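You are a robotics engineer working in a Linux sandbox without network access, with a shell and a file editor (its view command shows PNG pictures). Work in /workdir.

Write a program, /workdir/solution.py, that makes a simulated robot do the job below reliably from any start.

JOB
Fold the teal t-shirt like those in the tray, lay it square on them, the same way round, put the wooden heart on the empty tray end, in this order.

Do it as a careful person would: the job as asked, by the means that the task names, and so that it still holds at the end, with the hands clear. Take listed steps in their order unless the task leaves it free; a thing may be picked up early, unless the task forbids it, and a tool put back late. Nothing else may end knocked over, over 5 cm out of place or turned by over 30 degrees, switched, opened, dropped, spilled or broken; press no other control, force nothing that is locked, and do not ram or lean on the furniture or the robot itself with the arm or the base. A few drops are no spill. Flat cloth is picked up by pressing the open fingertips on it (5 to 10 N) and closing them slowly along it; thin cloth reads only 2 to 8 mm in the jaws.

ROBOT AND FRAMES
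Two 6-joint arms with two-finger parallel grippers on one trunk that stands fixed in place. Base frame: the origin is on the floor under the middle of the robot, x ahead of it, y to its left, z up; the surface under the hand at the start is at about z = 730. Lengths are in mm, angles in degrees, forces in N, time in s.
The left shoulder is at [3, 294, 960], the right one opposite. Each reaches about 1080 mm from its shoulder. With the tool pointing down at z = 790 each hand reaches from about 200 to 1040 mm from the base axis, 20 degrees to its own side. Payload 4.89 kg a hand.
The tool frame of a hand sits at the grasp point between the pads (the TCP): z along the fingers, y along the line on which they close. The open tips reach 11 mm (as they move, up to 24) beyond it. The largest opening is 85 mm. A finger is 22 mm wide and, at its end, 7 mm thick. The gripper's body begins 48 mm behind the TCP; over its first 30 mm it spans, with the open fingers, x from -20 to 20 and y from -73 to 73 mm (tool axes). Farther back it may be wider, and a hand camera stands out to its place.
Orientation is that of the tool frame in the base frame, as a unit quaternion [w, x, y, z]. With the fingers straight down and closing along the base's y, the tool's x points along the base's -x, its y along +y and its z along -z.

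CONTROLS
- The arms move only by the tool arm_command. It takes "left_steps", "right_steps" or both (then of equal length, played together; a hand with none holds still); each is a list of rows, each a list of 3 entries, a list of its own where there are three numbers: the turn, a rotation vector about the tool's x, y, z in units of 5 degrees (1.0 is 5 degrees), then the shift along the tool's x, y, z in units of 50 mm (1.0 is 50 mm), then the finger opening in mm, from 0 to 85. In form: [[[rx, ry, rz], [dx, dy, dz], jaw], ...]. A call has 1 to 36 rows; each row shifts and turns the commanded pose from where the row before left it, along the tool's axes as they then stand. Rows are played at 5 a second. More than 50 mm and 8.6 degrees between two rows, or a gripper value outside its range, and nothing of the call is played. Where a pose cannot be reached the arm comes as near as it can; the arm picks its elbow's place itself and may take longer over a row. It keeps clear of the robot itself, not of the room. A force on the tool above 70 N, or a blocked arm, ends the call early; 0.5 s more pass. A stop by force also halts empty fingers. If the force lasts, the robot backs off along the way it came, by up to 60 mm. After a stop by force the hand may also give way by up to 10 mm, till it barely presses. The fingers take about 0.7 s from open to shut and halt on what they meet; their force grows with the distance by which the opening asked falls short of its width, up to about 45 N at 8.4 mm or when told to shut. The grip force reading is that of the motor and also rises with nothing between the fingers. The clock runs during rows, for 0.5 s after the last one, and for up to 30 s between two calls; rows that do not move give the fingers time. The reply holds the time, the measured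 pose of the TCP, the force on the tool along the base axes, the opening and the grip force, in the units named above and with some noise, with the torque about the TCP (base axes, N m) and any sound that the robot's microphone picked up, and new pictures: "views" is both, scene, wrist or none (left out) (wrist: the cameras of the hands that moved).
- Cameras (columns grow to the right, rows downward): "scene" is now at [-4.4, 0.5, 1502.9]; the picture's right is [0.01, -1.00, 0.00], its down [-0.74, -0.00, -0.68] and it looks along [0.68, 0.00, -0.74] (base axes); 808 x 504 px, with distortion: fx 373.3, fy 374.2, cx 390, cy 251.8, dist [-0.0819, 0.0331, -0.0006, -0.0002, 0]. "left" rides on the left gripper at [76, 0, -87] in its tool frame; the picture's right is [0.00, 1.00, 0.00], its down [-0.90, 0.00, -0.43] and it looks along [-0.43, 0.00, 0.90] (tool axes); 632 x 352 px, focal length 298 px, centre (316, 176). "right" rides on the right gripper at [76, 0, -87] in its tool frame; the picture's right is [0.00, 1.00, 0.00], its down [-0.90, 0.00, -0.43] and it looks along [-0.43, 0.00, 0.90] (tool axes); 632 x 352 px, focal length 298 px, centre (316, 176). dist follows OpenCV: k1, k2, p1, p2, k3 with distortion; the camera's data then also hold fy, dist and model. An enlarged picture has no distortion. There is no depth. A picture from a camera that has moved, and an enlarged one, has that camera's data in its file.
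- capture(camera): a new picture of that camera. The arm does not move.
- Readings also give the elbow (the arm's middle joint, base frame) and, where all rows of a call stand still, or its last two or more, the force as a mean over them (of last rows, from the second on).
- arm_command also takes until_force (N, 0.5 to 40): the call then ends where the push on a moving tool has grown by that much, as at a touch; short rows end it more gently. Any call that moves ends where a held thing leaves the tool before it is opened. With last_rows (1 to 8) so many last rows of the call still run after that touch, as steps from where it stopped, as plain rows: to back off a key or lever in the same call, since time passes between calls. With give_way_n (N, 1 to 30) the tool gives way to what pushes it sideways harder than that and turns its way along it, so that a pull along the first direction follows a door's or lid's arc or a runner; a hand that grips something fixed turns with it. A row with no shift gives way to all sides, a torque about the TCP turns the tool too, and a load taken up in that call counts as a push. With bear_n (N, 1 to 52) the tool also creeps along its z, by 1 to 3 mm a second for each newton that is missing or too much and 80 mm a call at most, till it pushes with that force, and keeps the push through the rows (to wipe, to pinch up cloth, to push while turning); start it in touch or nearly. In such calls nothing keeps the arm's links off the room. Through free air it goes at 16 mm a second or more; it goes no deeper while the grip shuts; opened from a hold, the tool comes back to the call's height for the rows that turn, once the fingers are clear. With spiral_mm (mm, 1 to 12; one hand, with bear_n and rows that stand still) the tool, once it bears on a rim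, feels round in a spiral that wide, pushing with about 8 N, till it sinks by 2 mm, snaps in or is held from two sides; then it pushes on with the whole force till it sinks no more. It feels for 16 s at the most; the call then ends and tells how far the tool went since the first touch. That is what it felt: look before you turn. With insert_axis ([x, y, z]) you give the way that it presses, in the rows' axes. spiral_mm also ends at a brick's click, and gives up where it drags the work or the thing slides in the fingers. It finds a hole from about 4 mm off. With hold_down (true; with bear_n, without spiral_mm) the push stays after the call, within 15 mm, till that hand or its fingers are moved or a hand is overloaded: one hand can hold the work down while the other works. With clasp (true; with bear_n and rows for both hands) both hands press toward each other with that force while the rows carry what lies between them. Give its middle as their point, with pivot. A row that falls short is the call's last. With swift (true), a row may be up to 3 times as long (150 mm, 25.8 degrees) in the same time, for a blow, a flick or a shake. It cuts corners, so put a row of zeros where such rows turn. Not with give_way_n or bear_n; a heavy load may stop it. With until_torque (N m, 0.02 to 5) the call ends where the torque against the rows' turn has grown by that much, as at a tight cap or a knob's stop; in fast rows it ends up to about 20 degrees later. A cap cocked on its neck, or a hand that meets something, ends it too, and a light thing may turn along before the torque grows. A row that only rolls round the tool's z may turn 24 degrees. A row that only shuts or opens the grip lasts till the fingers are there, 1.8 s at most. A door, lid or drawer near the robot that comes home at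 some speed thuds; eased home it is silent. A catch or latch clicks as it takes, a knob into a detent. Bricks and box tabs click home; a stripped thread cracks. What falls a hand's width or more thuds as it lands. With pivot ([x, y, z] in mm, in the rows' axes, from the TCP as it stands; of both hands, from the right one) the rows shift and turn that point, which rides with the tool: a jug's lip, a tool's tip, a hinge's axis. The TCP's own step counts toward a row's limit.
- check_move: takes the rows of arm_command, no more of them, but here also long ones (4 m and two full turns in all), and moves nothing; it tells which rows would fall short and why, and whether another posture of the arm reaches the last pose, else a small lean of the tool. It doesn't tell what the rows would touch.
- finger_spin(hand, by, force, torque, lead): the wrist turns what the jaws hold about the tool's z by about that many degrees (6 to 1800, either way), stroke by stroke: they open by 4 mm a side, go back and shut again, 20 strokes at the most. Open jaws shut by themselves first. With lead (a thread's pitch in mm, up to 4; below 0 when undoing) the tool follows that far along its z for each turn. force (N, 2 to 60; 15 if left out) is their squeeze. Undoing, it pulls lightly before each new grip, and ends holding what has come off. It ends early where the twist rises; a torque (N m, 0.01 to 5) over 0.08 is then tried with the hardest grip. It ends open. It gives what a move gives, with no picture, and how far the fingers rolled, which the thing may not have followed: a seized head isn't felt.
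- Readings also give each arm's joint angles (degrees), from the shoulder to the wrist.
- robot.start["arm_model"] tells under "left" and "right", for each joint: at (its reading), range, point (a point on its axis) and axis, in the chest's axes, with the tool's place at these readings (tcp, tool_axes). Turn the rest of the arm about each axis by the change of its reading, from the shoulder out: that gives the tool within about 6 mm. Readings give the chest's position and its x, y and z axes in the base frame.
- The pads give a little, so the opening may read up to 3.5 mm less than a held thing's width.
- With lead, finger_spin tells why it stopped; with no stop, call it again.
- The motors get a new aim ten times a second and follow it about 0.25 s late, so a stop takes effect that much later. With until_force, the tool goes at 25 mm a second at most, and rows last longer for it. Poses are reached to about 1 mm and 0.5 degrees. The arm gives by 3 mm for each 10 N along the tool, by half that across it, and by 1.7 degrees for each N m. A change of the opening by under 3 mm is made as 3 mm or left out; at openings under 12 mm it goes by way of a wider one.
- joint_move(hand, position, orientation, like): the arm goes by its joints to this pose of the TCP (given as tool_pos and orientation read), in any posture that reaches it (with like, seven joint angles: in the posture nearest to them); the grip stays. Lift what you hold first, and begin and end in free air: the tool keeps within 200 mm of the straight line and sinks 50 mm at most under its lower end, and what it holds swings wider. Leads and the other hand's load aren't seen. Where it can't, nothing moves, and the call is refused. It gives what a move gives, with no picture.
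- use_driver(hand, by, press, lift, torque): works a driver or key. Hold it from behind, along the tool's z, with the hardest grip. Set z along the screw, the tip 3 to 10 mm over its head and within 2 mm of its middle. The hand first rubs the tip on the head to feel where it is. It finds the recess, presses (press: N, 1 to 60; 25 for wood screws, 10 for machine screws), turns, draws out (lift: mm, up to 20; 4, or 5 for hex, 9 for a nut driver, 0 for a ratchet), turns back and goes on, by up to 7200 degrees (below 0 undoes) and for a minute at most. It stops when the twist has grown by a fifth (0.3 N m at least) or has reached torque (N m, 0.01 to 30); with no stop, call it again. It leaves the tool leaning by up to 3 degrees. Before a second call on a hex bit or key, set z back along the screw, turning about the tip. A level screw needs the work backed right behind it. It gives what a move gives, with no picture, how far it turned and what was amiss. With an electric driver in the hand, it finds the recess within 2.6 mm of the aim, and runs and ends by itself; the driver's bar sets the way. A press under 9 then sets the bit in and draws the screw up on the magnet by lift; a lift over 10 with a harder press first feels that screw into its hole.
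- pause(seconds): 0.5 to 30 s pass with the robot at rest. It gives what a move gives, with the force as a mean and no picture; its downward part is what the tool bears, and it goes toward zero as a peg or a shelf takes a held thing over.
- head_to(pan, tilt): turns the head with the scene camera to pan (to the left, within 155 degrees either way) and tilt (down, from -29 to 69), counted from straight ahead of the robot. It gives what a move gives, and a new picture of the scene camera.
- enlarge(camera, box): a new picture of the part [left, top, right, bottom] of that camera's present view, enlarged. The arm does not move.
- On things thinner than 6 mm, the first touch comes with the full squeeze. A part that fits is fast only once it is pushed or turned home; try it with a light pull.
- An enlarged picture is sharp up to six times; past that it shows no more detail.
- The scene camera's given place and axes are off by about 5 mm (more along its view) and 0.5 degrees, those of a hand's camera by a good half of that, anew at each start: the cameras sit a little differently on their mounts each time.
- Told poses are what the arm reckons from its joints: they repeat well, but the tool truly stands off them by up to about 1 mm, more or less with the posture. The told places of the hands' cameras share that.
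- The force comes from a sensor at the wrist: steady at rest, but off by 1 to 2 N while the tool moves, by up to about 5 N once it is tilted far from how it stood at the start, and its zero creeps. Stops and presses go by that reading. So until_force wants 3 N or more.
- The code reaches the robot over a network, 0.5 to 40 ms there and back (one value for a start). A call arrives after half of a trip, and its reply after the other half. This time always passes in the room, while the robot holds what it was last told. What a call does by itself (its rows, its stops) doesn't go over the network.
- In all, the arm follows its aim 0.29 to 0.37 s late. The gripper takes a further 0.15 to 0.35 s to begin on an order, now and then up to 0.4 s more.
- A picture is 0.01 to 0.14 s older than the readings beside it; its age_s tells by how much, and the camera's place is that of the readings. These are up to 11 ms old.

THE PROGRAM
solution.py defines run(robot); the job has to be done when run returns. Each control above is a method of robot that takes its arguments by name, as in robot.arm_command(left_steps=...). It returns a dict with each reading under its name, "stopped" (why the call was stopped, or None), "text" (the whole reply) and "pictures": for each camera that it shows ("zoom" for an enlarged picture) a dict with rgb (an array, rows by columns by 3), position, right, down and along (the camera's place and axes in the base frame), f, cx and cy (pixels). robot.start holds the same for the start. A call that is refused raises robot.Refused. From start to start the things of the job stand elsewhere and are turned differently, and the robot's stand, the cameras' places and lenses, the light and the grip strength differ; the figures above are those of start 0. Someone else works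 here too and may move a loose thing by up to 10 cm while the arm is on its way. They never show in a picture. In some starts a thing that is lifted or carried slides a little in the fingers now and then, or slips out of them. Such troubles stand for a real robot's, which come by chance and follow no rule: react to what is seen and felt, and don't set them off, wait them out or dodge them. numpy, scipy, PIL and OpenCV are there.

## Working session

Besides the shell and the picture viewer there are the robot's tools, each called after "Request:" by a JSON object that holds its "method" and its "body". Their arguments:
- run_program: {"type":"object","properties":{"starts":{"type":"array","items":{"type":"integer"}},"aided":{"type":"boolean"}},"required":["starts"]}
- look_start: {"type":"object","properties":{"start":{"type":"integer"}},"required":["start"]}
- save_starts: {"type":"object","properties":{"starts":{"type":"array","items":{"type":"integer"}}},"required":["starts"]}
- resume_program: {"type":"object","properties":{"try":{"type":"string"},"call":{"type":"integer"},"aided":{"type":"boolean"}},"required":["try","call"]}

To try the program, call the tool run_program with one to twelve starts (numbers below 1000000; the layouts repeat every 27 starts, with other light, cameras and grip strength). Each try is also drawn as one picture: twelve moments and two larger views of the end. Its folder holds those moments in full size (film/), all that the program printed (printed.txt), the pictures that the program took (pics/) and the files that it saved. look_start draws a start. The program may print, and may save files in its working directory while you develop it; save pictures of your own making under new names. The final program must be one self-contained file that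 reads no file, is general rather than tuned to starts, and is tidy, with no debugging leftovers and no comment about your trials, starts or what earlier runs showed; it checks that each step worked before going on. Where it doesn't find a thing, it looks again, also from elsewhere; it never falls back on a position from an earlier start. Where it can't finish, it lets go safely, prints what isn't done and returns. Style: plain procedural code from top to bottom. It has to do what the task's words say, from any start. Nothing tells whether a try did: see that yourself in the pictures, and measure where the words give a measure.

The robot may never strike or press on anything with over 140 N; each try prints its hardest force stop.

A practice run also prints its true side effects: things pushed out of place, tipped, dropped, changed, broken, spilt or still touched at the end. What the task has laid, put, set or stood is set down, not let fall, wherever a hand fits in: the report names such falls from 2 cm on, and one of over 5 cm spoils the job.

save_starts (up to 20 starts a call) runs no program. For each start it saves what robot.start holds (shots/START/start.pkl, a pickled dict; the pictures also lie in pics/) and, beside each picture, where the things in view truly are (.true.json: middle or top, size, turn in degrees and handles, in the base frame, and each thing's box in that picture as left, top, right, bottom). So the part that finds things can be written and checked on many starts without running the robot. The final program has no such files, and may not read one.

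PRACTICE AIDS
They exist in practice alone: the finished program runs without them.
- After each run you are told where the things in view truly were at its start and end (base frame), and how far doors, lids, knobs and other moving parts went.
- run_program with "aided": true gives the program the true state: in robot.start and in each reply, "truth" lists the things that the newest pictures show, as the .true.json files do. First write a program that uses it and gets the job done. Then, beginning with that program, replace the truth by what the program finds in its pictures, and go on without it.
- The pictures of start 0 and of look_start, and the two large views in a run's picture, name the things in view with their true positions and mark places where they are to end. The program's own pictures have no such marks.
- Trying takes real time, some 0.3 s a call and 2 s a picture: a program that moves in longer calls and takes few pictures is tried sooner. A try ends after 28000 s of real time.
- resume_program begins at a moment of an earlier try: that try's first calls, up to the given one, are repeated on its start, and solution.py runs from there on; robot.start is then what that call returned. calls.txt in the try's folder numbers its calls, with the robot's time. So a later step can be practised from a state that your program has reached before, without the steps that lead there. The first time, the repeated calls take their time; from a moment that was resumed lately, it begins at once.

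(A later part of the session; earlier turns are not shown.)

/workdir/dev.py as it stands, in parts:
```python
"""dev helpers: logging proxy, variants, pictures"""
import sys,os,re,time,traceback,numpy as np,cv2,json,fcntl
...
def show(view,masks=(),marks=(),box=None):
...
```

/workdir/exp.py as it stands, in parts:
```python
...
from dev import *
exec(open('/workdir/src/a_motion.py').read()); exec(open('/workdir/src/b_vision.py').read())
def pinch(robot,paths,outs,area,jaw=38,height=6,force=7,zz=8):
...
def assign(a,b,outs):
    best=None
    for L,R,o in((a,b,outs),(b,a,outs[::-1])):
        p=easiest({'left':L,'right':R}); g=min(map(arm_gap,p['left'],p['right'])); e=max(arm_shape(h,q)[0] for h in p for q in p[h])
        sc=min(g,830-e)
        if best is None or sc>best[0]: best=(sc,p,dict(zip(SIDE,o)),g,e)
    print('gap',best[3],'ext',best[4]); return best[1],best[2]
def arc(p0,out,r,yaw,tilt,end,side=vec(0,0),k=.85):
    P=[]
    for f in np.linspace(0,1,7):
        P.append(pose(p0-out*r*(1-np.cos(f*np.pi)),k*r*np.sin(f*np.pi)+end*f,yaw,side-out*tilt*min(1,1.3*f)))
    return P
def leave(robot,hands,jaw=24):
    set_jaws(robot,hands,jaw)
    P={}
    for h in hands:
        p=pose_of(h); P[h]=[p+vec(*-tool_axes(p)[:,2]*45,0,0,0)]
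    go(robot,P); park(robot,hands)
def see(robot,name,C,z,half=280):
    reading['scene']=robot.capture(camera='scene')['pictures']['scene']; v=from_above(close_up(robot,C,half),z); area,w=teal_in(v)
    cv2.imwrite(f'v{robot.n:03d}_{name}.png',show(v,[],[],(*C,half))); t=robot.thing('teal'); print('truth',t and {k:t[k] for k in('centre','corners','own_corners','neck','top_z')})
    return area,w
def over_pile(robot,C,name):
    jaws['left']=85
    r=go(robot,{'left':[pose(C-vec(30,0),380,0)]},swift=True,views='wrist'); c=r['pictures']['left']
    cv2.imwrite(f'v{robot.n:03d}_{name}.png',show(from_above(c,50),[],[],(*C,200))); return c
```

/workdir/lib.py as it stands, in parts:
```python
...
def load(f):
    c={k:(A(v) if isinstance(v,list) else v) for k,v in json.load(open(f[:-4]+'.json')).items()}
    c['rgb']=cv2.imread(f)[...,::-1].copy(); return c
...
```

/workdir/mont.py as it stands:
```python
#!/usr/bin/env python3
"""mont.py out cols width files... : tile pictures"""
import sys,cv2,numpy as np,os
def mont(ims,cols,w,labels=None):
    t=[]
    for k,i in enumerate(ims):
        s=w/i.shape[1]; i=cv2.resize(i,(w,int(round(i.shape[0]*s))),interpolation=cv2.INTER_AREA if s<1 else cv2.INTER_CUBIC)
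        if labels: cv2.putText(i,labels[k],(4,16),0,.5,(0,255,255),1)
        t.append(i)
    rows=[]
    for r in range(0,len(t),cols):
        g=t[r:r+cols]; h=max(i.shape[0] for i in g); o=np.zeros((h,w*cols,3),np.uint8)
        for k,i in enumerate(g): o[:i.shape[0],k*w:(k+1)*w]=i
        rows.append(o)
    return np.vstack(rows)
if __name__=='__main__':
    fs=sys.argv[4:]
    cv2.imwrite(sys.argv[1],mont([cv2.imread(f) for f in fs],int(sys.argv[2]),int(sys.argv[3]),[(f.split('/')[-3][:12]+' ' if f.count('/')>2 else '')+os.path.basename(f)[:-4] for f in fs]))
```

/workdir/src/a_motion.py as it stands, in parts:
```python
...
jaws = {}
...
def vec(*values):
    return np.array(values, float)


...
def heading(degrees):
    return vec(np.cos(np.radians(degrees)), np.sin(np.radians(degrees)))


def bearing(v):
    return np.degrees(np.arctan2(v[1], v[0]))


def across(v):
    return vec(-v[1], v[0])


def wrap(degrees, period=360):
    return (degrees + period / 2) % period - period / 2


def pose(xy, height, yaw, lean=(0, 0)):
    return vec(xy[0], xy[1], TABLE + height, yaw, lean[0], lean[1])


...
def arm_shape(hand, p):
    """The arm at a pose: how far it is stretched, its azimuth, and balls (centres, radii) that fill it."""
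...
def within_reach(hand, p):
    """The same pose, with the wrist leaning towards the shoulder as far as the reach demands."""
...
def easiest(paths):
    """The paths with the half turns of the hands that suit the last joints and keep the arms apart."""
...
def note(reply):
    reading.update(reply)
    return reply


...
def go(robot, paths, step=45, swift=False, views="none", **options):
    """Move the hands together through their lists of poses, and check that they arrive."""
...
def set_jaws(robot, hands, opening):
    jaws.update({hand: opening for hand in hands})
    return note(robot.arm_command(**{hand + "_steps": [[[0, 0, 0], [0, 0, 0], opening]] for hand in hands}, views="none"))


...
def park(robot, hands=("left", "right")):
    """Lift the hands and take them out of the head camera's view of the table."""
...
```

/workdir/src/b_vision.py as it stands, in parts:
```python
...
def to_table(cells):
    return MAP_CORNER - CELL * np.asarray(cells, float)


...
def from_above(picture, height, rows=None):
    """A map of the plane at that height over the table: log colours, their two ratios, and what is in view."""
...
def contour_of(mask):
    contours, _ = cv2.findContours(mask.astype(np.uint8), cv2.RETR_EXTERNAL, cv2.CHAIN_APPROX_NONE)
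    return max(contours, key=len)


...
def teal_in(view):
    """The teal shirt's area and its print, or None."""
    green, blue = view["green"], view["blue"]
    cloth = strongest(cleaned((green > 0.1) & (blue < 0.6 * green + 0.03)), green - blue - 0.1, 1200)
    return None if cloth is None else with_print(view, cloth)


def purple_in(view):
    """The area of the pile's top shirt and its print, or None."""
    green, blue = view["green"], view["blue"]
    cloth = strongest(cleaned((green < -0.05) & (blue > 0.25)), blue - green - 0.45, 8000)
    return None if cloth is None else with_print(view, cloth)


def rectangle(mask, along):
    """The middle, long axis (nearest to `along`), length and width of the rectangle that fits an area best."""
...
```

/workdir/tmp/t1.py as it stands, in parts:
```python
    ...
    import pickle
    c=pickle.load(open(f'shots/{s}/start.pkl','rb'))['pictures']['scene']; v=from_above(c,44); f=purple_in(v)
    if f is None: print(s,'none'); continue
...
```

View /workdir/tmp/a.png

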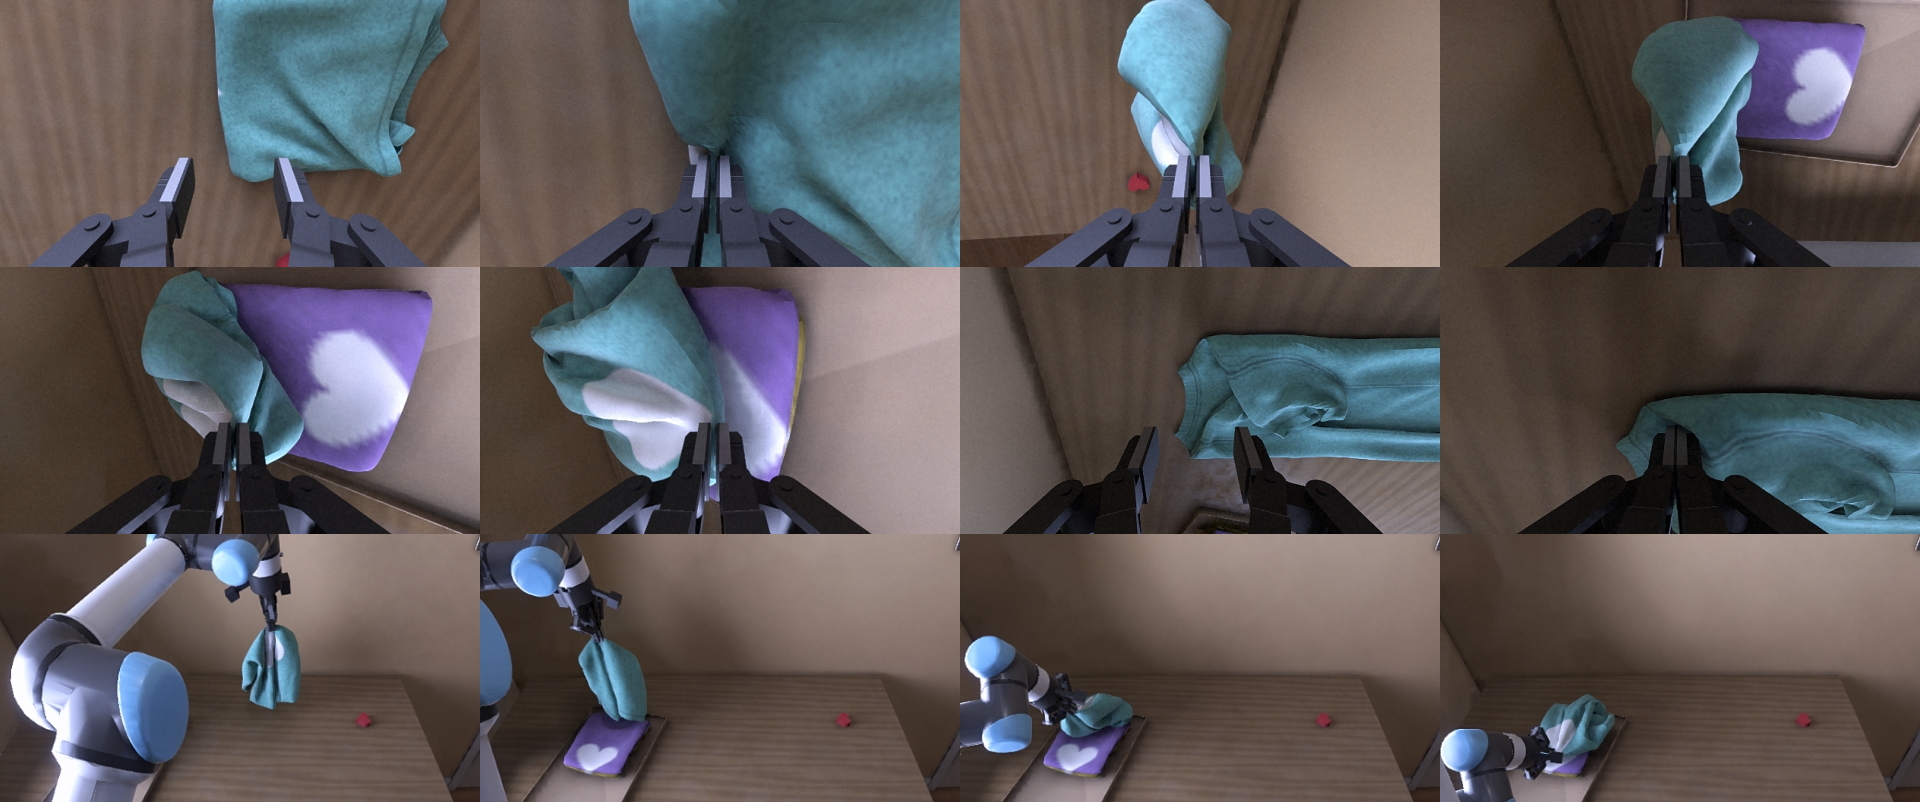

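```bash
cd /workdir; sed -n '58,64p' runs/011_start1/calls.txt; python3 - <<'EOF'
import json,glob
for f in glob.glob('shots/*/pics/*.true.json'):
    for t in json.load(open(f))['things']:
        if 'gift' in t['name'] or 'yellow' in t['name']: print(f,t); 
EOF
python3 mont.py tmp/a.png 2 900 runs/011_start1/pics/084_left.png runs/009_start1/pics/052_right.png
```

```text
58 140.9 s arm_command
59 143.3 s arm_command
60 144.2 s arm_command
61 147.7 s arm_command
62 147.7 s capture
63 147.7 s enlarge
64 149.3 s arm_command
shots/23/pics/000_scene.true.json {'name': 'folded yellow t-shirt', 'centre': [660.0, 427.0, 744.0], 'size': [189.0, 229.0, 21.0], 'yaw': -94.0, 'tilt': 0, 'foot_top_z': [732.0, 756.0], 'box': [215, 168, 305, 224]}
shots/23/pics/000_right.true.json {'name': 'folded yellow t-shirt', 'centre': [660.0, 427.0, 744.0], 'size': [189.0, 229.0, 21.0], 'yaw': -94.0, 'tilt': 0, 'foot_top_z': [732.0, 756.0]}
shots/23/pics/000_left.true.json {'name': 'folded yellow t-shirt', 'centre': [660.0, 427.0, 744.0], 'size': [189.0, 229.0, 21.0], 'yaw': -94.0, 'tilt': 0, 'foot_top_z': [732.0, 756.0], 'box': [443, 68, 531, 212]}
shots/8/pics/000_scene.true.json {'name': 'gift tray', 'centre': [764.0, 377.0, 738.0], 'size': [250.0, 380.0, 16.0], 'yaw': -92.0, 'tilt': 0, 'foot_top_z': [730.0, 746.0], 'box': [213, 183, 329, 279]}
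shots/8/pics/000_scene.true.json {'name': 'folded yellow t-shirt', 'centre': [824.0, 372.0, 744.0], 'size': [189.0, 229.0, 21.0], 'yaw': -94.0, 'tilt': 0, 'foot_top_z': [732.0, 756.0], 'box': [244, 196, 316, 240]}
shots/8/pics/000_right.true.json {'name': 'gift tray', 'centre': [764.0, 377.0, 738.0], 'size': [250.0, 380.0, 16.0], 'yaw': -92.0, 'tilt': 0, 'foot_top_z': [730.0, 746.0]}
shots/8/pics/000_right.true.json {'name': 'folded yellow t-shirt', 'centre': [824.0, 372.0, 744.0], 'size': [189.0, 229.0, 21.0], 'yaw': -94.0, 'tilt': 0, 'foot_top_z': [732.0, 756.0]}
shots/8/pics/000_left.true.json {'name': 'gift tray', 'centre': [764.0, 377.0, 738.0], 'size': [250.0, 380.0, 16.0], 'yaw': -92.0, 'tilt': 0, 'foot_top_z': [730.0, 746.0], 'box': [452, 38, 632, 306]}
shots/8/pics/000_left.true.json {'name': 'folded yellow t-shirt', 'centre': [824.0, 372.0, 744.0], 'size': [189.0, 229.0, 21.0], 'yaw': -94.0, 'tilt': 0, 'foot_top_z': [732.0, 756.0], 'box': [473, 158, 602, 261]}
shots/27/pics/000_scene.true.json {'name': 'gift tray', 'centre': [733.0, 384.0, 738.0], 'size': [250.0, 380.0, 16.0], 'yaw': -98.0, 'tilt': 0, 'foot_top_z': [730.0, 746.0], 'box': [160, 192, 288, 298]}
shots/27/pics/000_scene.true.json {'name': 'folded yellow t-shirt', 'centre': [792.0, 369.0, 744.0], 'size': [189.0, 229.0, 21.0], 'yaw': -99.0, 'tilt': 0, 'foot_top_z': [732.0, 756.0], 'box': [196, 206, 274, 254]}
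shots/27/pics/000_right.true.json {'name': 'gift tray', 'centre': [733.0, 384.0, 738.0], 'size': [250.0, 380.0, 16.0], 'yaw': -98.0, 'tilt': 0, 'foot_top_z': [730.0, 746.0]}
shots/27/pics/000_right.true.json {'name': 'folded yellow t-shirt', 'centre': [792.0, 369.0, 744.0], 'size': [189.0, 229.0, 21.0], 'yaw': -99.0, 'tilt': 0, 'foot_top_z': [732.0, 756.0]}
shots/27/pics/000_left.true.json {'name': 'gift tray', 'centre': [733.0, 384.0, 738.0], 'size': [250.0, 380.0, 16.0], 'yaw': -98.0, 'tilt': 0, 'foot_top_z': [730.0, 746.0], 'box': [456, 0, 632, 294]}
shots/27/pics/000_left.true.json {'name': 'folded yellow t-shirt', 'centre': [792.0, 369.0, 744.0], 'size': [189.0, 229.0, 21.0], 'yaw': -99.0, 'tilt': 0, 'foot_top_z': [732.0, 756.0], 'box': [475, 123, 575, 255]}
shots/9/pics/000_scene.true.json {'name': 'gift tray', 'centre': [753.0, 374.0, 738.0], 'size': [250.0, 380.0, 16.0], 'yaw': -69.0, 'tilt': 0, 'foot_top_z': [730.0, 746.0], 'box': [143, 171, 278, 313]}
shots/9/pics/000_right.true.json {'name': 'gift tray', 'centre': [753.0, 374.0, 738.0], 'size': [250.0, 380.0, 16.0], 'yaw': -69.0, 'tilt': 0, 'foot_top_z': [730.0, 746.0]}
shots/9/pics/000_left.true.json {'name': 'gift tray', 'centre': [753.0, 374.0, 738.0], 'size': [250.0, 380.0, 16.0], 'yaw': -69.0, 'tilt': 0, 'foot_top_z': [730.0, 746.0], 'box': [368, 89, 573, 336]}
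shots/11/pics/000_scene.true.json {'name': 'gift tray', 'centre': [675.0, 285.0, 738.0], 'size': [250.0, 380.0, 16.0], 'yaw': -89.0, 'tilt': 0, 'foot_top_z': [730.0, 746.0], 'box': [157, 197, 291, 341]}
shots/11/pics/000_right.true.json {'name': 'gift tray', 'centre': [675.0, 285.0, 738.0], 'size': [250.0, 380.0, 16.0], 'yaw': -89.0, 'tilt': 0, 'foot_top_z': [730.0, 746.0]}
shots/11/pics/000_left.true.json {'name': 'gift tray', 'centre': [675.0, 285.0, 738.0], 'size': [250.0, 380.0, 16.0], 'yaw': -89.0, 'tilt': 0, 'foot_top_z': [730.0, 746.0], 'box': [408, 35, 632, 277]}
shots/7/pics/000_scene.true.json {'name': 'gift tray', 'centre': [732.0, 368.0, 738.0], 'size': [250.0, 380.0, 16.0], 'yaw': -100.0, 'tilt': 0, 'foot_top_z': [730.0, 746.0], 'box': [164, 169, 328, 303]}
shots/7/pics/000_right.true.json {'name': 'gift tray', 'centre': [732.0, 368.0, 738.0], 'size': [250.0, 380.0, 16.0], 'yaw': -100.0, 'tilt': 0, 'foot_top_z': [730.0, 746.0]}
shots/7/pics/000_left.true.json {'name': 'gift tray', 'centre': [732.0, 368.0, 738.0], 'size': [250.0, 380.0, 16.0], 'yaw': -100.0, 'tilt': 0, 'foot_top_z': [730.0, 746.0], 'box': [366, 81, 612, 302]}
shots/20/pics/000_scene.true.json {'name': 'gift tray', 'centre': [800.0, 436.0, 738.0], 'size': [250.0, 380.0, 16.0], 'yaw': -99.0, 'tilt': 0, 'foot_top_z': [730.0, 746.0], 'box': [199, 197, 324, 294]}
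shots/20/pics/000_scene.true.json {'name': 'folded yellow t-shirt', 'centre': [858.0, 420.0, 744.0], 'size': [189.0, 229.0, 21.0], 'yaw': -100.0, 'tilt': 0, 'foot_top_z': [732.0, 756.0], 'box': [235, 214, 310, 254]}
shots/20/pics/000_right.true.json {'name': 'gift tray', 'centre': [800.0, 436.0, 738.0], 'size': [250.0, 380.0, 16.0], 'yaw': -99.0, 'tilt': 0, 'foot_top_z': [730.0, 746.0]}
shots/20/pics/000_right.true.json {'name': 'folded yellow t-shirt', 'centre': [858.0, 420.0, 744.0], 'size': [189.0, 229.0, 21.0], 'yaw': -100.0, 'tilt': 0, 'foot_top_z': [732.0, 756.0]}
shots/20/pics/000_left.true.json {'name': 'gift tray', 'centre': [800.0, 436.0, 738.0], 'size': [250.0, 380.0, 16.0], 'yaw': -99.0, 'tilt': 0, 'foot_top_z': [730.0, 746.0], 'box': [366, 2, 632, 300]}
shots/20/pics/000_left.true.json {'name': 'folded yellow t-shirt', 'centre': [858.0, 420.0, 744.0], 'size': [189.0, 229.0, 21.0], 'yaw': -100.0, 'tilt': 0, 'foot_top_z': [732.0, 756.0], 'box': [395, 141, 508, 267]}
shots/16/pics/000_scene.true.json {'name': 'gift tray', 'centre': [745.0, 375.0, 738.0], 'size': [250.0, 380.0, 16.0], 'yaw': -72.0, 'tilt': 0, 'foot_top_z': [730.0, 746.0], 'box': [161, 166, 286, 307]}
shots/16/pics/000_scene.true.json {'name': 'folded yellow t-shirt', 'centre': [802.0, 395.0, 744.0], 'size': [189.0, 229.0, 21.0], 'yaw': -73.0, 'tilt': 0, 'foot_top_z': [732.0, 756.0], 'box': [176, 213, 255, 250]}
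shots/16/pics/000_right.true.json {'name': 'gift tray', 'centre': [745.0, 375.0, 738.0], 'size': [250.0, 380.0, 16.0], 'yaw': -72.0, 'tilt': 0, 'foot_top_z': [730.0, 746.0]}
shots/16/pics/000_right.true.json {'name': 'folded yellow t-shirt', 'centre': [802.0, 395.0, 744.0], 'size': [189.0, 229.0, 21.0], 'yaw': -73.0, 'tilt': 0, 'foot_top_z': [732.0, 756.0]}
shots/16/pics/000_left.true.json {'name': 'gift tray', 'centre': [745.0, 375.0, 738.0], 'size': [250.0, 380.0, 16.0], 'yaw': -72.0, 'tilt': 0, 'foot_top_z': [730.0, 746.0], 'box': [374, 0, 628, 289]}
shots/16/pics/000_left.true.json {'name': 'folded yellow t-shirt', 'centre': [802.0, 395.0, 744.0], 'size': [189.0, 229.0, 21.0], 'yaw': -73.0, 'tilt': 0, 'foot_top_z': [732.0, 756.0], 'box': [435, 121, 574, 236]}
```

View /workdir/tmp/a.png

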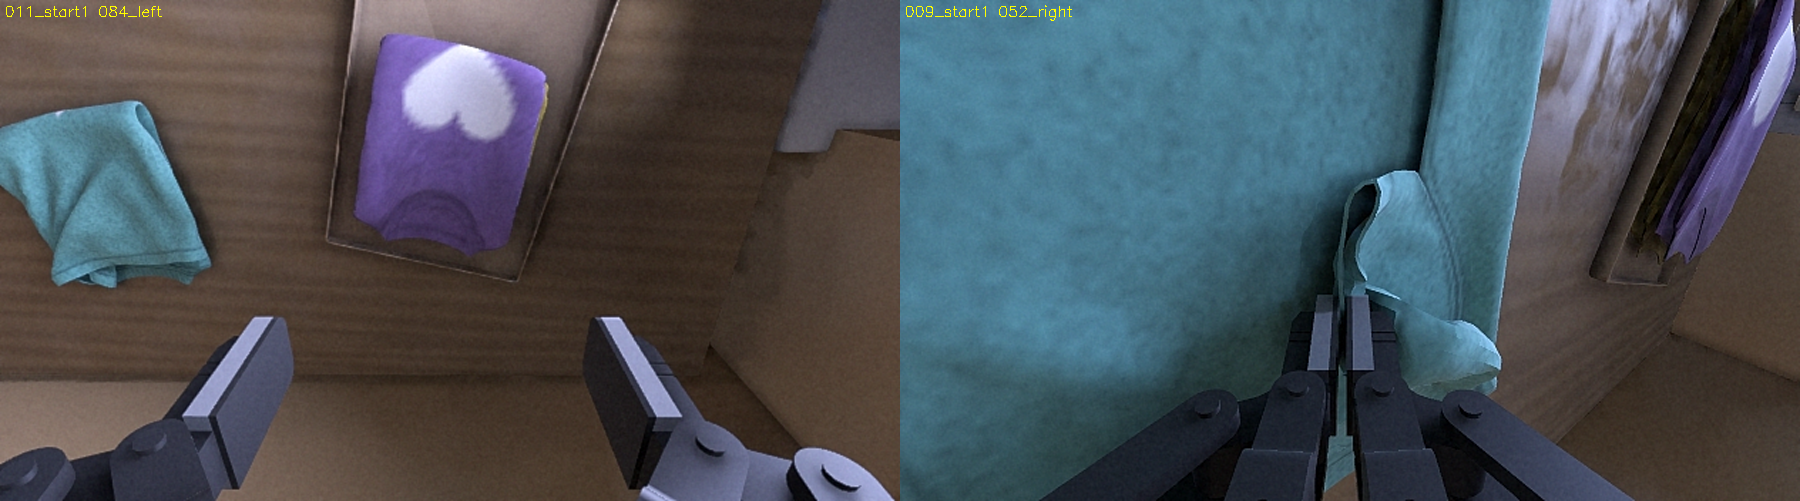

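```bash
cd /workdir && cat > solution.py <<'EOF'
exec(open('/workdir/exp.py').read())
@logged
def run(robot):
    note(robot.start); jaws.update(left=30,right=40)
    d=heading(-13); G=vec(649,406)+d*25-across(d)*124; yaw=-13
    go(robot,{'left':[pose(G,120,yaw)]},swift=True,views='wrist')
    go(robot,{'left':[pose(G,25,yaw)]})
    r=go(robot,{'left':[pose(G,7,yaw)]},until_force=5,step=6)
    set_jaws(robot,['left'],0)
    r=go(robot,{'left':[pose(G+vec(-70,-130),7,yaw)]},until_force=15,step=5,views='both'); print(robot.truth)
    set_jaws(robot,['left'],24); park(robot,['left'])
    area,_=see(robot,'half',vec(700,100),15,350)
    M,a,L,W=rectangle(area,vec(1,0)); e=across(a); print(M,a,L,W)
    C=vec(696,390) if r['stopped'] else vec(626,260)
    c=over_pile(robot,C,'pile'); f=purple_in(from_above(c,44)); Cp,d,Lp,Wp=rectangle(f[0],vec(1,0)); print(Cp,bearing(d),Lp,Wp)
    hp=46
    if r['stopped']: Cp,hp=vec(550,0),0
    out=-a; R=L-32; g=M+out*(L/2-32); y0=bearing(out)-90; y1=y0+wrap(bearing(d)-bearing(a),360)
    far=Cp+d*(Lp/2-25)
    def path(s):
        sl=lambda v: s*across(v)*12
        lift=[pose(g+s*e*68-out*R*(1-np.cos(t)),R*np.sin(t)+10*(t>0),y0,sl(a)) for t in np.radians([0,25,50,80])]+[pose(g+s*e*68-out*R*.85,280,y0,sl(a))]
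        return lift+[pose(far+s*across(d)*70-d*x,hp+z,y1,d*t+sl(d)) for x,z,t in((R,235,10),(R-5,R+5,12),(R*.72,R*.88,20),(R*.35,R*.6,30),(R*.1,R*.3,38),(0,20,40))]
    paths,outs=assign(path(1),path(-1),[out,out])
    O=pinch(robot,paths,outs,area,jaw=50,height=16,zz=15,force=9); O=sum(O.values())/2
    go(robot,{h:[q+O for q in p[1:5]] for h,p in paths.items()},step=30,views='both')
    go(robot,{h:p[5:6] for h,p in paths.items()},step=30,views='both')
    go(robot,{h:p[6:9] for h,p in paths.items()},step=20,views='both')
    go(robot,{h:p[9:] for h,p in paths.items()},step=20,views='both')
    leave(robot,list(paths),30)
    see(robot,'laid',Cp,55,200); over_pile(robot,Cp,'final'); print(robot.truth)
EOF
```

```text
(no output)
```

Request:
{"method": "resume_program", "body": {"try": "011_start1", "call": 61, "aided": true}}

```text
start 1: the program ran to its end; ended at 193 s after 23 calls; force stops 0; side effects: tee tray was pushed out of place; picture: runs/013_start1/film.png
truly, at the start (base frame, mm): teal t-shirt middle [632.0, -300.0, 763.0], its own corners (two of the hem, then the upper outer ends) [[564.0, -233.0, 732.0], [741.0, -245.0, 735.0], [700.0, -308.0, 731.0], [610.0, -299.0, 731.0]], the middle of its top edge [692.0, -329.0, 732.0], 18% lying open; wooden heart middle [789.0, -288.0, 739.0], turned -173.0 degrees; empty tray end top [527.0, 434.0, 734.0], turned -103.0 degrees; folded purple t-shirt middle [696.0, 390.0, 765.0], turned -102.0 degrees
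truly, at the end (base frame, mm): teal t-shirt middle [611.0, 250.0, 789.0], its own corners (two of the hem, then the upper outer ends) [[524.0, 198.0, 777.0], [573.0, 319.0, 778.0], [544.0, 219.0, 785.0], [598.0, 272.0, 786.0]], the middle of its top edge [506.0, 264.0, 749.0], 29% lying open; wooden heart middle [789.0, -288.0, 739.0], turned -173.0 degrees; empty tray end top [456.0, 301.0, 734.0], turned -103.0 degrees; folded purple t-shirt middle [626.0, 260.0, 765.0], turned -102.0 degrees; folded yellow t-shirt middle [635.0, 257.0, 744.0], turned -104.0 degrees; gift tray middle [578.0, 273.0, 738.0], turned -103.0 degrees
```

```bash
cd /workdir; for d in $(ls -d runs/013*); do grep -v -e capture -e enlarge -e 'park<' -e '^\[{' $d/log.txt | cut -c1-230; done; python3 - <<'EOF'
import glob,cv2
from mont import mont
d='runs/013_start1'
L=sorted(glob.glob(d+'/pics/*_left.png')); S=sorted(glob.glob(d+'/pics/*_scene.png'))
cv2.imwrite('tmp/a.png',np.vstack([mont([cv2.imread(x) for x in sorted(glob.glob(d+'/v*.png'))],4,400),mont([cv2.imread(x) for x in [L[1]]+L[-6:-1]]+[cv2.imread(x)[40:330,150:670] for x in S[-5:-3]],4,400)]) if (np:=__import__('numpy')) else 0)
EOF
```

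```text
#1 go<run<g t=149 |l [646. 280. 875.] F[ 0. -0. -0.] w30.0  
#2 go<run<g t=151 |l [647. 279. 778.] F[-0. -1. -1.] w29.6  
#3 go<run<g t=152 |l [646. 279. 761.] F[ 0. -1. -0.] w29.6  
#4 set_jaws<run<g t=154 |l [646. 280. 761.] F[ 1. -1.  2.] w3.3  
#5 go<run<g t=162 |l [576. 147. 761.] F[1. 1. 1.] w3.0  
#6 set_jaws<run<g t=163 |l [575. 147. 761.] F[ 0. -0. -1.] w24.1  
truth {'centre': [750.0, -17.0, 743.0], 'corners': [[645.0, 62.0, 750.0], [684.0, -120.0, 735.0], [852.0, -96.0, 740.0], [845.0, 86.0, 733.0]], 'own_corners': [[872.0, -39.0, 739.0], [834.0, 49.0, 747.0], [782.0, -55.0, 744.0], [7
[767. -23.] [1. 0.] 215.02865320228358 194.24782687778188
#10 go<over_pile<run t=167 |l [ 596.  260. 1133.] F[ 0.  0. -0.] w85.1  
[618. 256.] -11.0 205.79966004899165 173.2355483728389
gap 43.474326956165484 ext 836.1669449693436
#11 go<pinch<run t=169 |l [661.  36. 886.] F[ 0. -1. -1.] w50.3 |r [ 678. -107.  883.] F[-1. -1.  1.] w50.3  
offset left [-8. 10.] 0.014
offset right [-4. 12.] 0.012
#12 go<pinch<run t=172 |l [652.  47. 770.] F[ 0. -0. -1.] w50.3 |r [673. -95. 770.] F[-1. -1.  2.] w50.3  
#13 pinch<run<g t=174 |l [674.  47. 763.] F[-2. -1.  5.] w7.8 |r [696. -91. 766.] F[-3. -1.  6.] w6.3  
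#14 go<run<g t=177 |l [ 832.   69. 1029.] F[ 0. -0. -1.] w7.0 |r [ 848.  -75. 1031.] F[-1. -0.  0.] w5.9  
#15 go<run<g t=181 |l [ 533.  348. 1034.] F[ 0. -1. -1.] w6.7 |r [ 505.  203. 1034.] F[-1. -1.  0.] w5.5  
#16 go<run<g t=184 |l [656. 325. 905.] F[ 0. -1. -0.] w6.7 |r [629. 177. 907.] F[-3. -2. -1.] w5.5  
#17 go<run<g t=186 |l [724. 311. 815.] F[-0. -1. -0.] w6.7 |r [691. 162. 814.] F[-4. -3.  0.] w5.5  
#18 set_jaws<leave<run t=187 |l [724. 311. 815.] F[-0. -1.  0.] w29.6 |r [691. 162. 814.] F[-3. -3.  0.] w29.6  
#19 go<leave<run t=189 |l [754. 314. 848.] F[-0. -1. -0.] w29.6 |r [712. 143. 849.] F[-4. -2. -1.] w29.6  
truth {'centre': [611.0, 250.0, 789.0], 'corners': [[486.0, 182.0, 771.0], [686.0, 148.0, 796.0], [725.0, 330.0, 798.0], [512.0, 359.0, 752.0]], 'own_corners': [[524.0, 198.0, 777.0], [573.0, 319.0, 778.0], [544.0, 219.0, 785.0], 
#23 go<over_pile<run t=193 |l [ 588.  257. 1134.] F[ 0.  0. -0.] w85.1  
real 182.67657613754272
```

View /workdir/tmp/a.png

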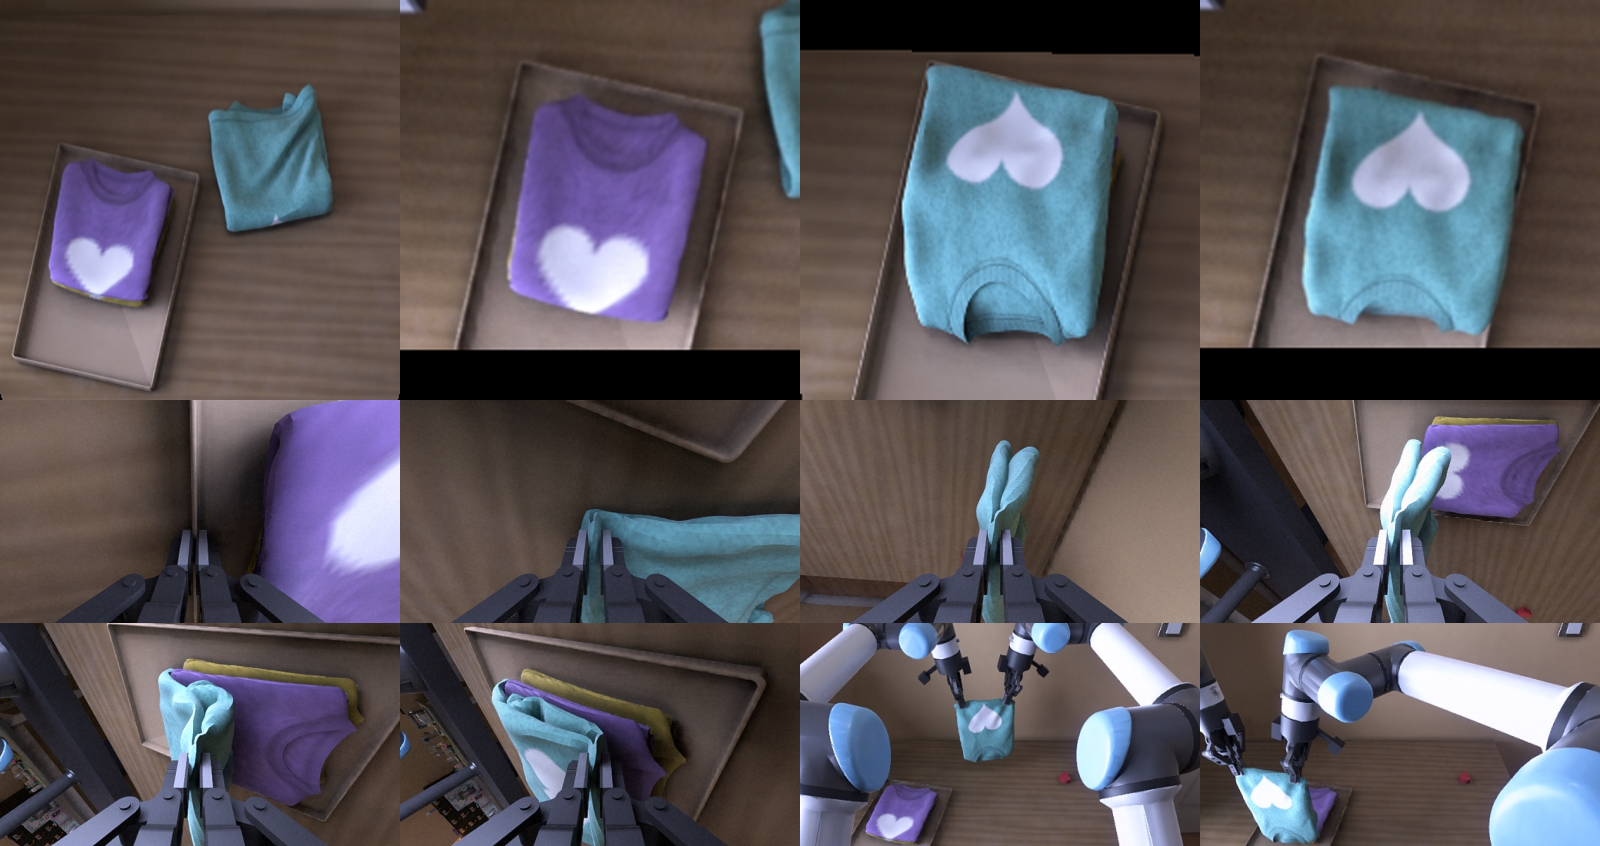

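```bash
cd /workdir; cat > tmp/t2.py <<'EOF'
import sys,pickle; sys.path.insert(0,'/workdir')
from dev import *; from mont import mont
exec(open('src/a_motion.py').read()); exec(open('src/b_vision.py').read())
ims=[]
for s in range(27):
    c=pickle.load(open(f'shots/{s}/start.pkl','rb'))['pictures']['scene']; v=from_above(c,0)
    im=show(v); im=np.clip(im*(110/np.median(im[200:400,400:700])),0,255).astype(np.uint8)
    for y in range(-600,1001,200): cv2.putText(im,str(y),(int((1150-y)/2)-20,575),0,.7,(0,255,255),2); cv2.line(im,(int((1150-y)/2),540),(int((1150-y)/2),555),(0,255,255),2)
    for x in range(200,1201,200): cv2.line(im,(0,int((1300-x)/2)),(20,int((1300-x)/2)),(0,255,255),2)
    ims.append(im)
cv2.imwrite('tmp/a.png',mont(ims,5,390,[str(s) for s in range(27)]))
EOF
python3 tmp/t2.py
```

```text
(no output)
```

View /workdir/tmp/a.png

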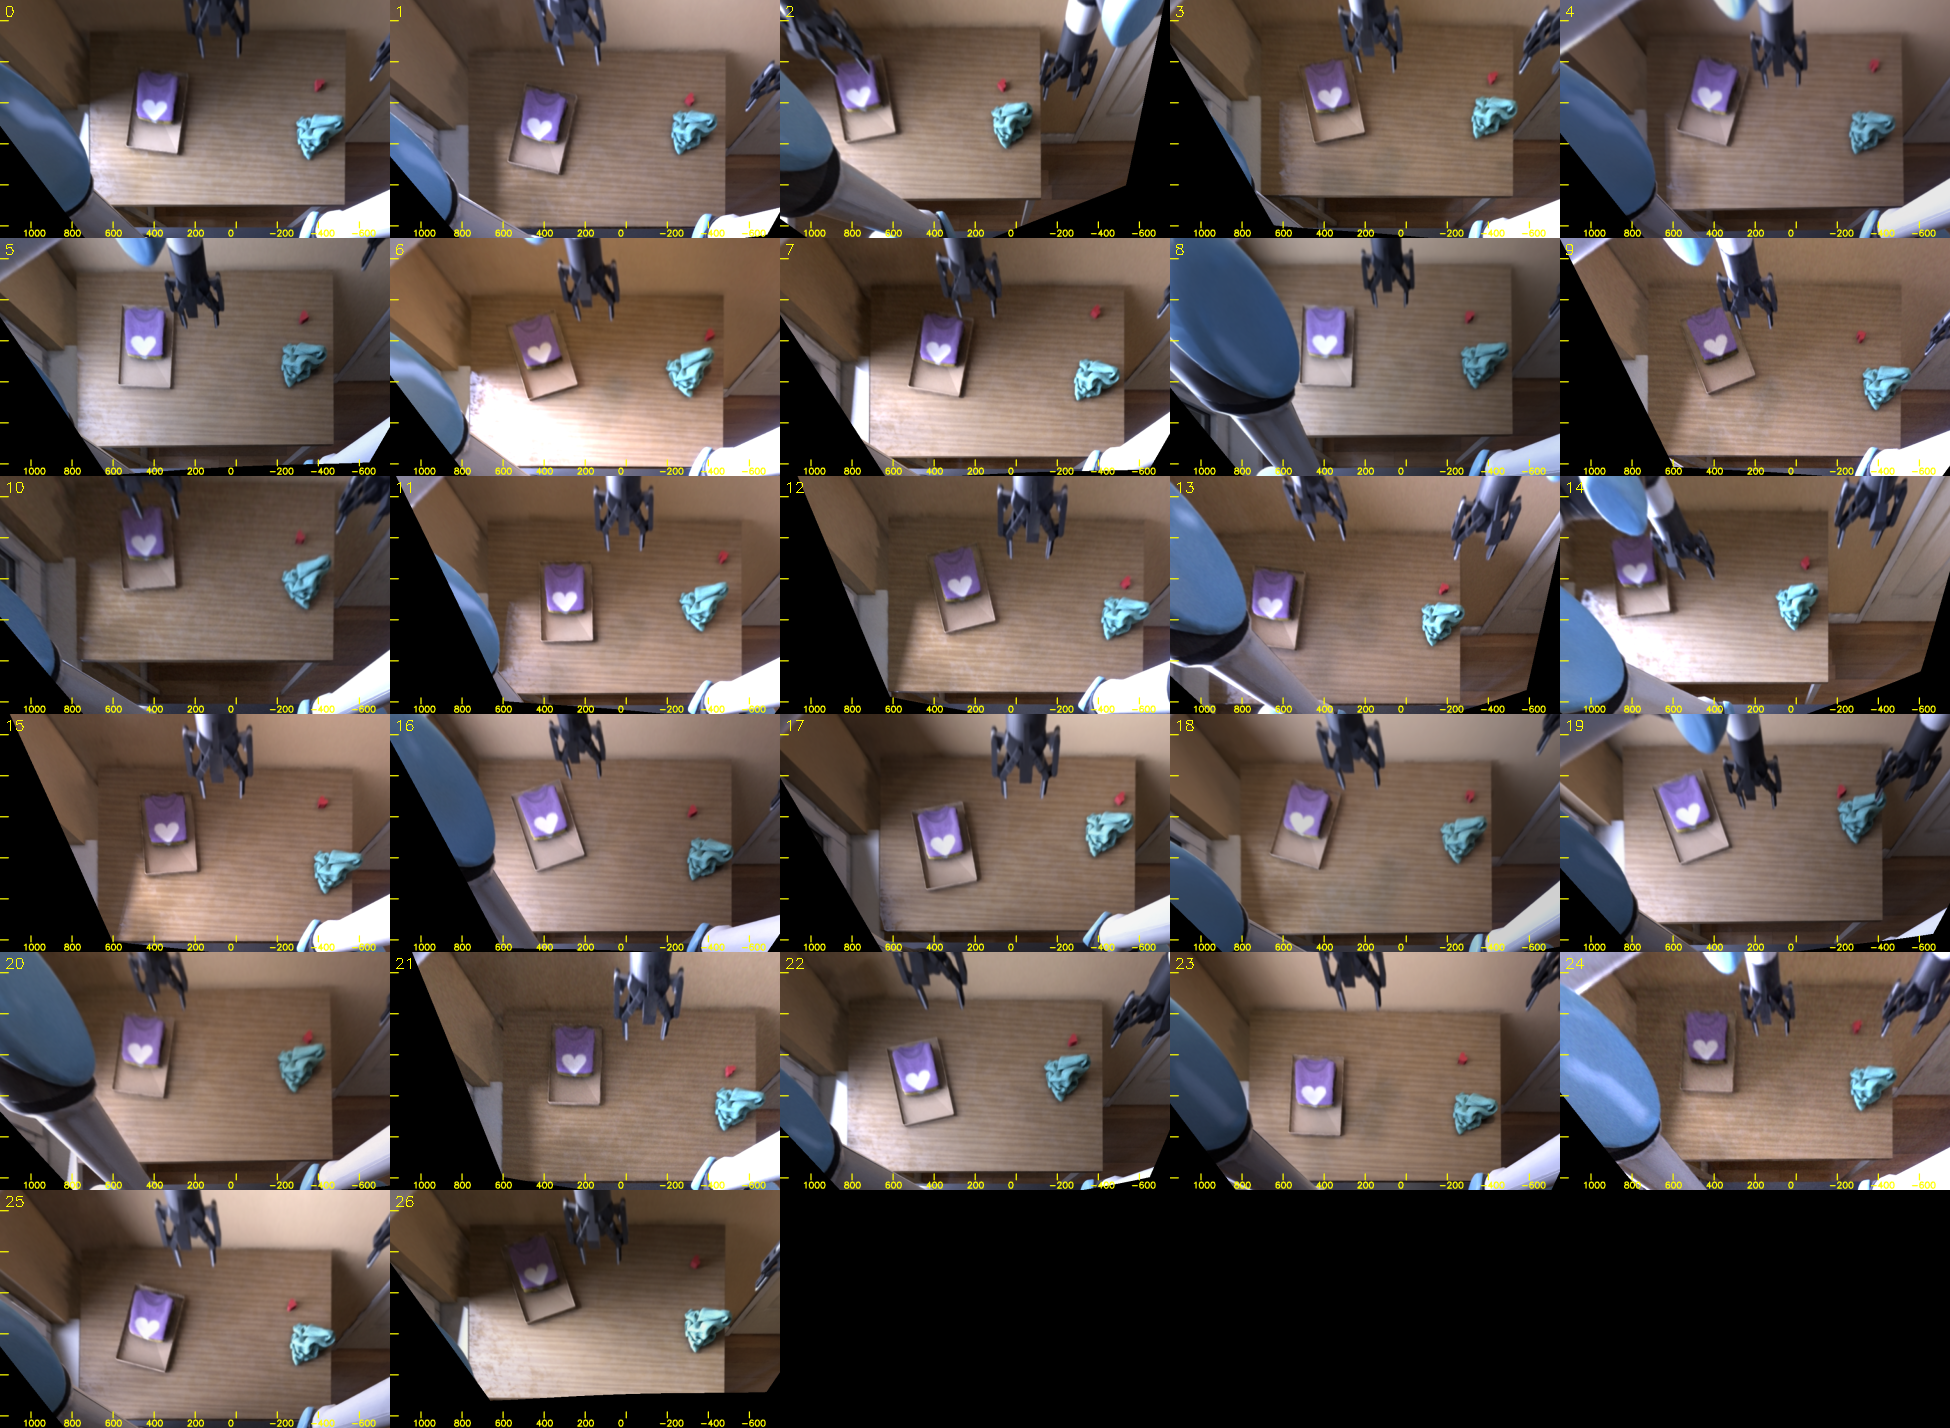

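```bash
cd /workdir; cat > tmp/t3.py <<'EOF'
exec(open('/workdir/exp.py').read())
def ev(a,b):
    best=None
    for L,R in((a,b),(b,a)):
        L=[within_reach('left',p) for p in L]; R=[within_reach('right',p) for p in R]
        p=easiest({'left':L,'right':R}); g=min(map(arm_gap,p['left'],p['right'])); e=max(np.linalg.norm(p[h][0][4:]) for h in p); mn=min(arm_shape(h,q)[0] for h in p for q in p[h])
        if best is None or g-20*e>best[0]: best=(g-20*e,round(g),round(e),round(mn))
    return best[1:]
for x0,yc in((330,-170),(330,-60),(385,-80),(450,-50),(330,10),(345,110),(385,145),(450,20)):
  for sk in(-20,0,20):
    a=heading(180+sk); e=across(a); C=vec(x0+218,yc); O=C+a*218; P=lambda u,v:O+u*e-v*a; res=[]
    for s in(-1,1):
        out=s*e; yaw=bearing(out)-90
        res.append(ev(arc(P(s*205,130)+out*10,out,110,yaw,40,22),arc(P(s*135,415),out,37,yaw,40,18)))
    res.append(ev(*[arc(P(s*66,407),-a,180,bearing(a)+90,35,30,s*e*12) for s in(1,-1)]))
    print(x0,yc,sk,res)
EOF
python3 tmp/t3.py
```

```text
330 -170 -20 [(55, 0, 484), (74, 0, 496), (36, 12, 176)]
330 -170 0 [(62, 0, 285), (15, 0, 471), (36, 12, 94)]
330 -170 20 [(96, 0, 357), (115, 16, 352), (36, 12, 89)]
330 -60 -20 [(83, 0, 424), (77, 0, 429), (36, 12, 240)]
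330 -60 0 [(70, 0, 320), (45, 0, 390), (36, 12, 187)]
330 -60 20 [(85, 0, 378), (101, 0, 379), (36, 12, 148)]
385 -80 -20 [(80, 0, 483), (76, 0, 488), (36, 12, 286)]
385 -80 0 [(54, 0, 365), (24, 0, 448), (36, 12, 209)]
385 -80 20 [(85, 0, 427), (-52, 2, 443), (36, 12, 190)]
450 -50 -20 [(81, 10, 531), (77, 0, 533), (36, 16, 325)]
450 -50 0 [(15, 0, 439), (10, 0, 486), (36, 12, 281)]
450 -50 20 [(82, 0, 499), (-55, 6, 473), (36, 12, 269)]
330 10 -20 [(93, 0, 395), (81, 0, 396), (36, 12, 184)]
330 10 0 [(56, 0, 326), (59, 0, 346), (36, 12, 231)]
330 10 20 [(79, 0, 404), (90, 0, 402), (36, 12, 200)]
345 110 -20 [(-43, 2, 438), (89, 0, 381), (36, 12, 132)]
345 110 0 [(28, 0, 437), (69, 0, 315), (36, 12, 155)]
345 110 20 [(75, 0, 470), (76, 0, 462), (36, 12, 237)]
385 145 -20 [(-46, 14, 493), (91, 0, 415), (36, 12, 162)]
385 145 0 [(8, 2, 492), (37, 0, 346), (36, 12, 162)]
385 145 20 [(74, 0, 524), (72, 0, 516), (36, 15, 231)]
450 20 -20 [(-55, 2, 454), (80, 0, 508), (36, 12, 284)]
450 20 0 [(17, 0, 470), (24, 0, 451), (36, 12, 302)]
450 20 20 [(78, 0, 521), (-50, 6, 431), (36, 13, 307)]
```

```bash
cd /workdir; python3 - <<'EOF'
import pickle
s=pickle.load(open('shots/0/start.pkl','rb')); m=s['arm_model']['left']
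print([ (j['at'],j['range']) for j in m['joints']] if 'joints' in m else m)
EOF
cat > tmp/t4.py <<'EOF'
exec(open('/workdir/exp.py').read())
import glob; from mont import mont
H=np.array([(0,14),(28,11),(50,0),(66,15),(100,26),(140,42),(185,68),(247,110),(198,183),(157,175),(157,437)],float)
out=np.vstack([H,H[:0:-1]*[-1,1]])
ims=[]
for d in('009_start1','010_start20'):
    c=lib.load(sorted(glob.glob(f'runs/{d}/pics/*zoom.png'))[0]); v=from_above(c,4); area,_=teal_in(v)
    C=to_table(contour_of(area)[:,0,::-1]); from scipy.optimize import minimize
    T=np.vstack([np.linspace(a,b,int(np.linalg.norm(a-b)/4)+1,endpoint=False) for a,b in zip(out,np.roll(out,-1,0))]); tree=cKDTree(C)
    W=lambda p,T=T: p[:2]+T[:,:1]*across(heading(p[2]))-T[:,1:]*heading(p[2])
    m=C.mean(0); r=minimize(lambda p:np.minimum(tree.query(W(p))[0],15).mean(),[m[0]+200,m[1],3],method='Nelder-Mead'); print(r.x,r.fun,area.sum()*4,cv2.contourArea(out.astype(np.float32)))
    a=heading(r.x[2]); uv=np.stack([(C-r.x[:2])@across(a),-(C-r.x[:2])@a],1)
    ims.append(uv)
im=np.zeros((1000,1200,3),np.uint8)
for k in range(-250,251,50): cv2.line(im,(600+2*k,0),(600+2*k,1000),(50,50,50)); cv2.line(im,(0,2*k+560),(1200,2*k+560),(50,50,50))
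for uv,c in zip(ims,((0,255,0),(0,160,255))):
    for s in(1,-1): cv2.polylines(im,[(uv*[2*s,2]+[600,60]).astype(np.int32)],True,c)
cv2.polylines(im,[(out*2+[600,60]).astype(np.int32)],True,(255,255,255))
cv2.imwrite('tmp/a.png',im[:,550:])
EOF
python3 tmp/t4.py
```

```text
{'at': [24.38, 16.09, 0.0, 80.19, 96.4, 90.11, 24.39], 'range': [[-170.0, 170.0], [-95.0, 112.0], [0.0, 0.0], [2.0, 164.0], [-66.0, 273.0], [-170.0, 170.0], [-175.0, 175.0]], 'point': [[60.0, 420.0, 0.0], [3.0, 294.3, 0.0], [3.0, 294.3, 0.0], [164.4, 365.0, 408.3], [519.3, 204.2, 365.4], [466.9, 88.5, 365.4], [558.3, 47.3, 265.6]], 'axis': [[0.0, 0.0, -1.0], [0.4128, 0.9108, 0.0], [0.0, 0.0, 0.0], [0.4128, 0.9108, 0.0], [-0.4128, -0.9108, 0.0], [0.9108, -0.4128, 0.0019], [-0.0025, -0.0009, 1.0]], 'slides': [False, False, False, False, False, False, False], 'tcp': [558.6, 47.4, 123.6], 'tool_axes': [[-1.0, -0.0002, -0.0025], [-0.0002, 1.0, 0.0009], [0.0025, 0.0009, -1.0]]}
[891. -24.   5.] 6.008661969248928 144720 144971.0
[757. -23.   1.] 3.3515880461808063 148408 144971.0
```

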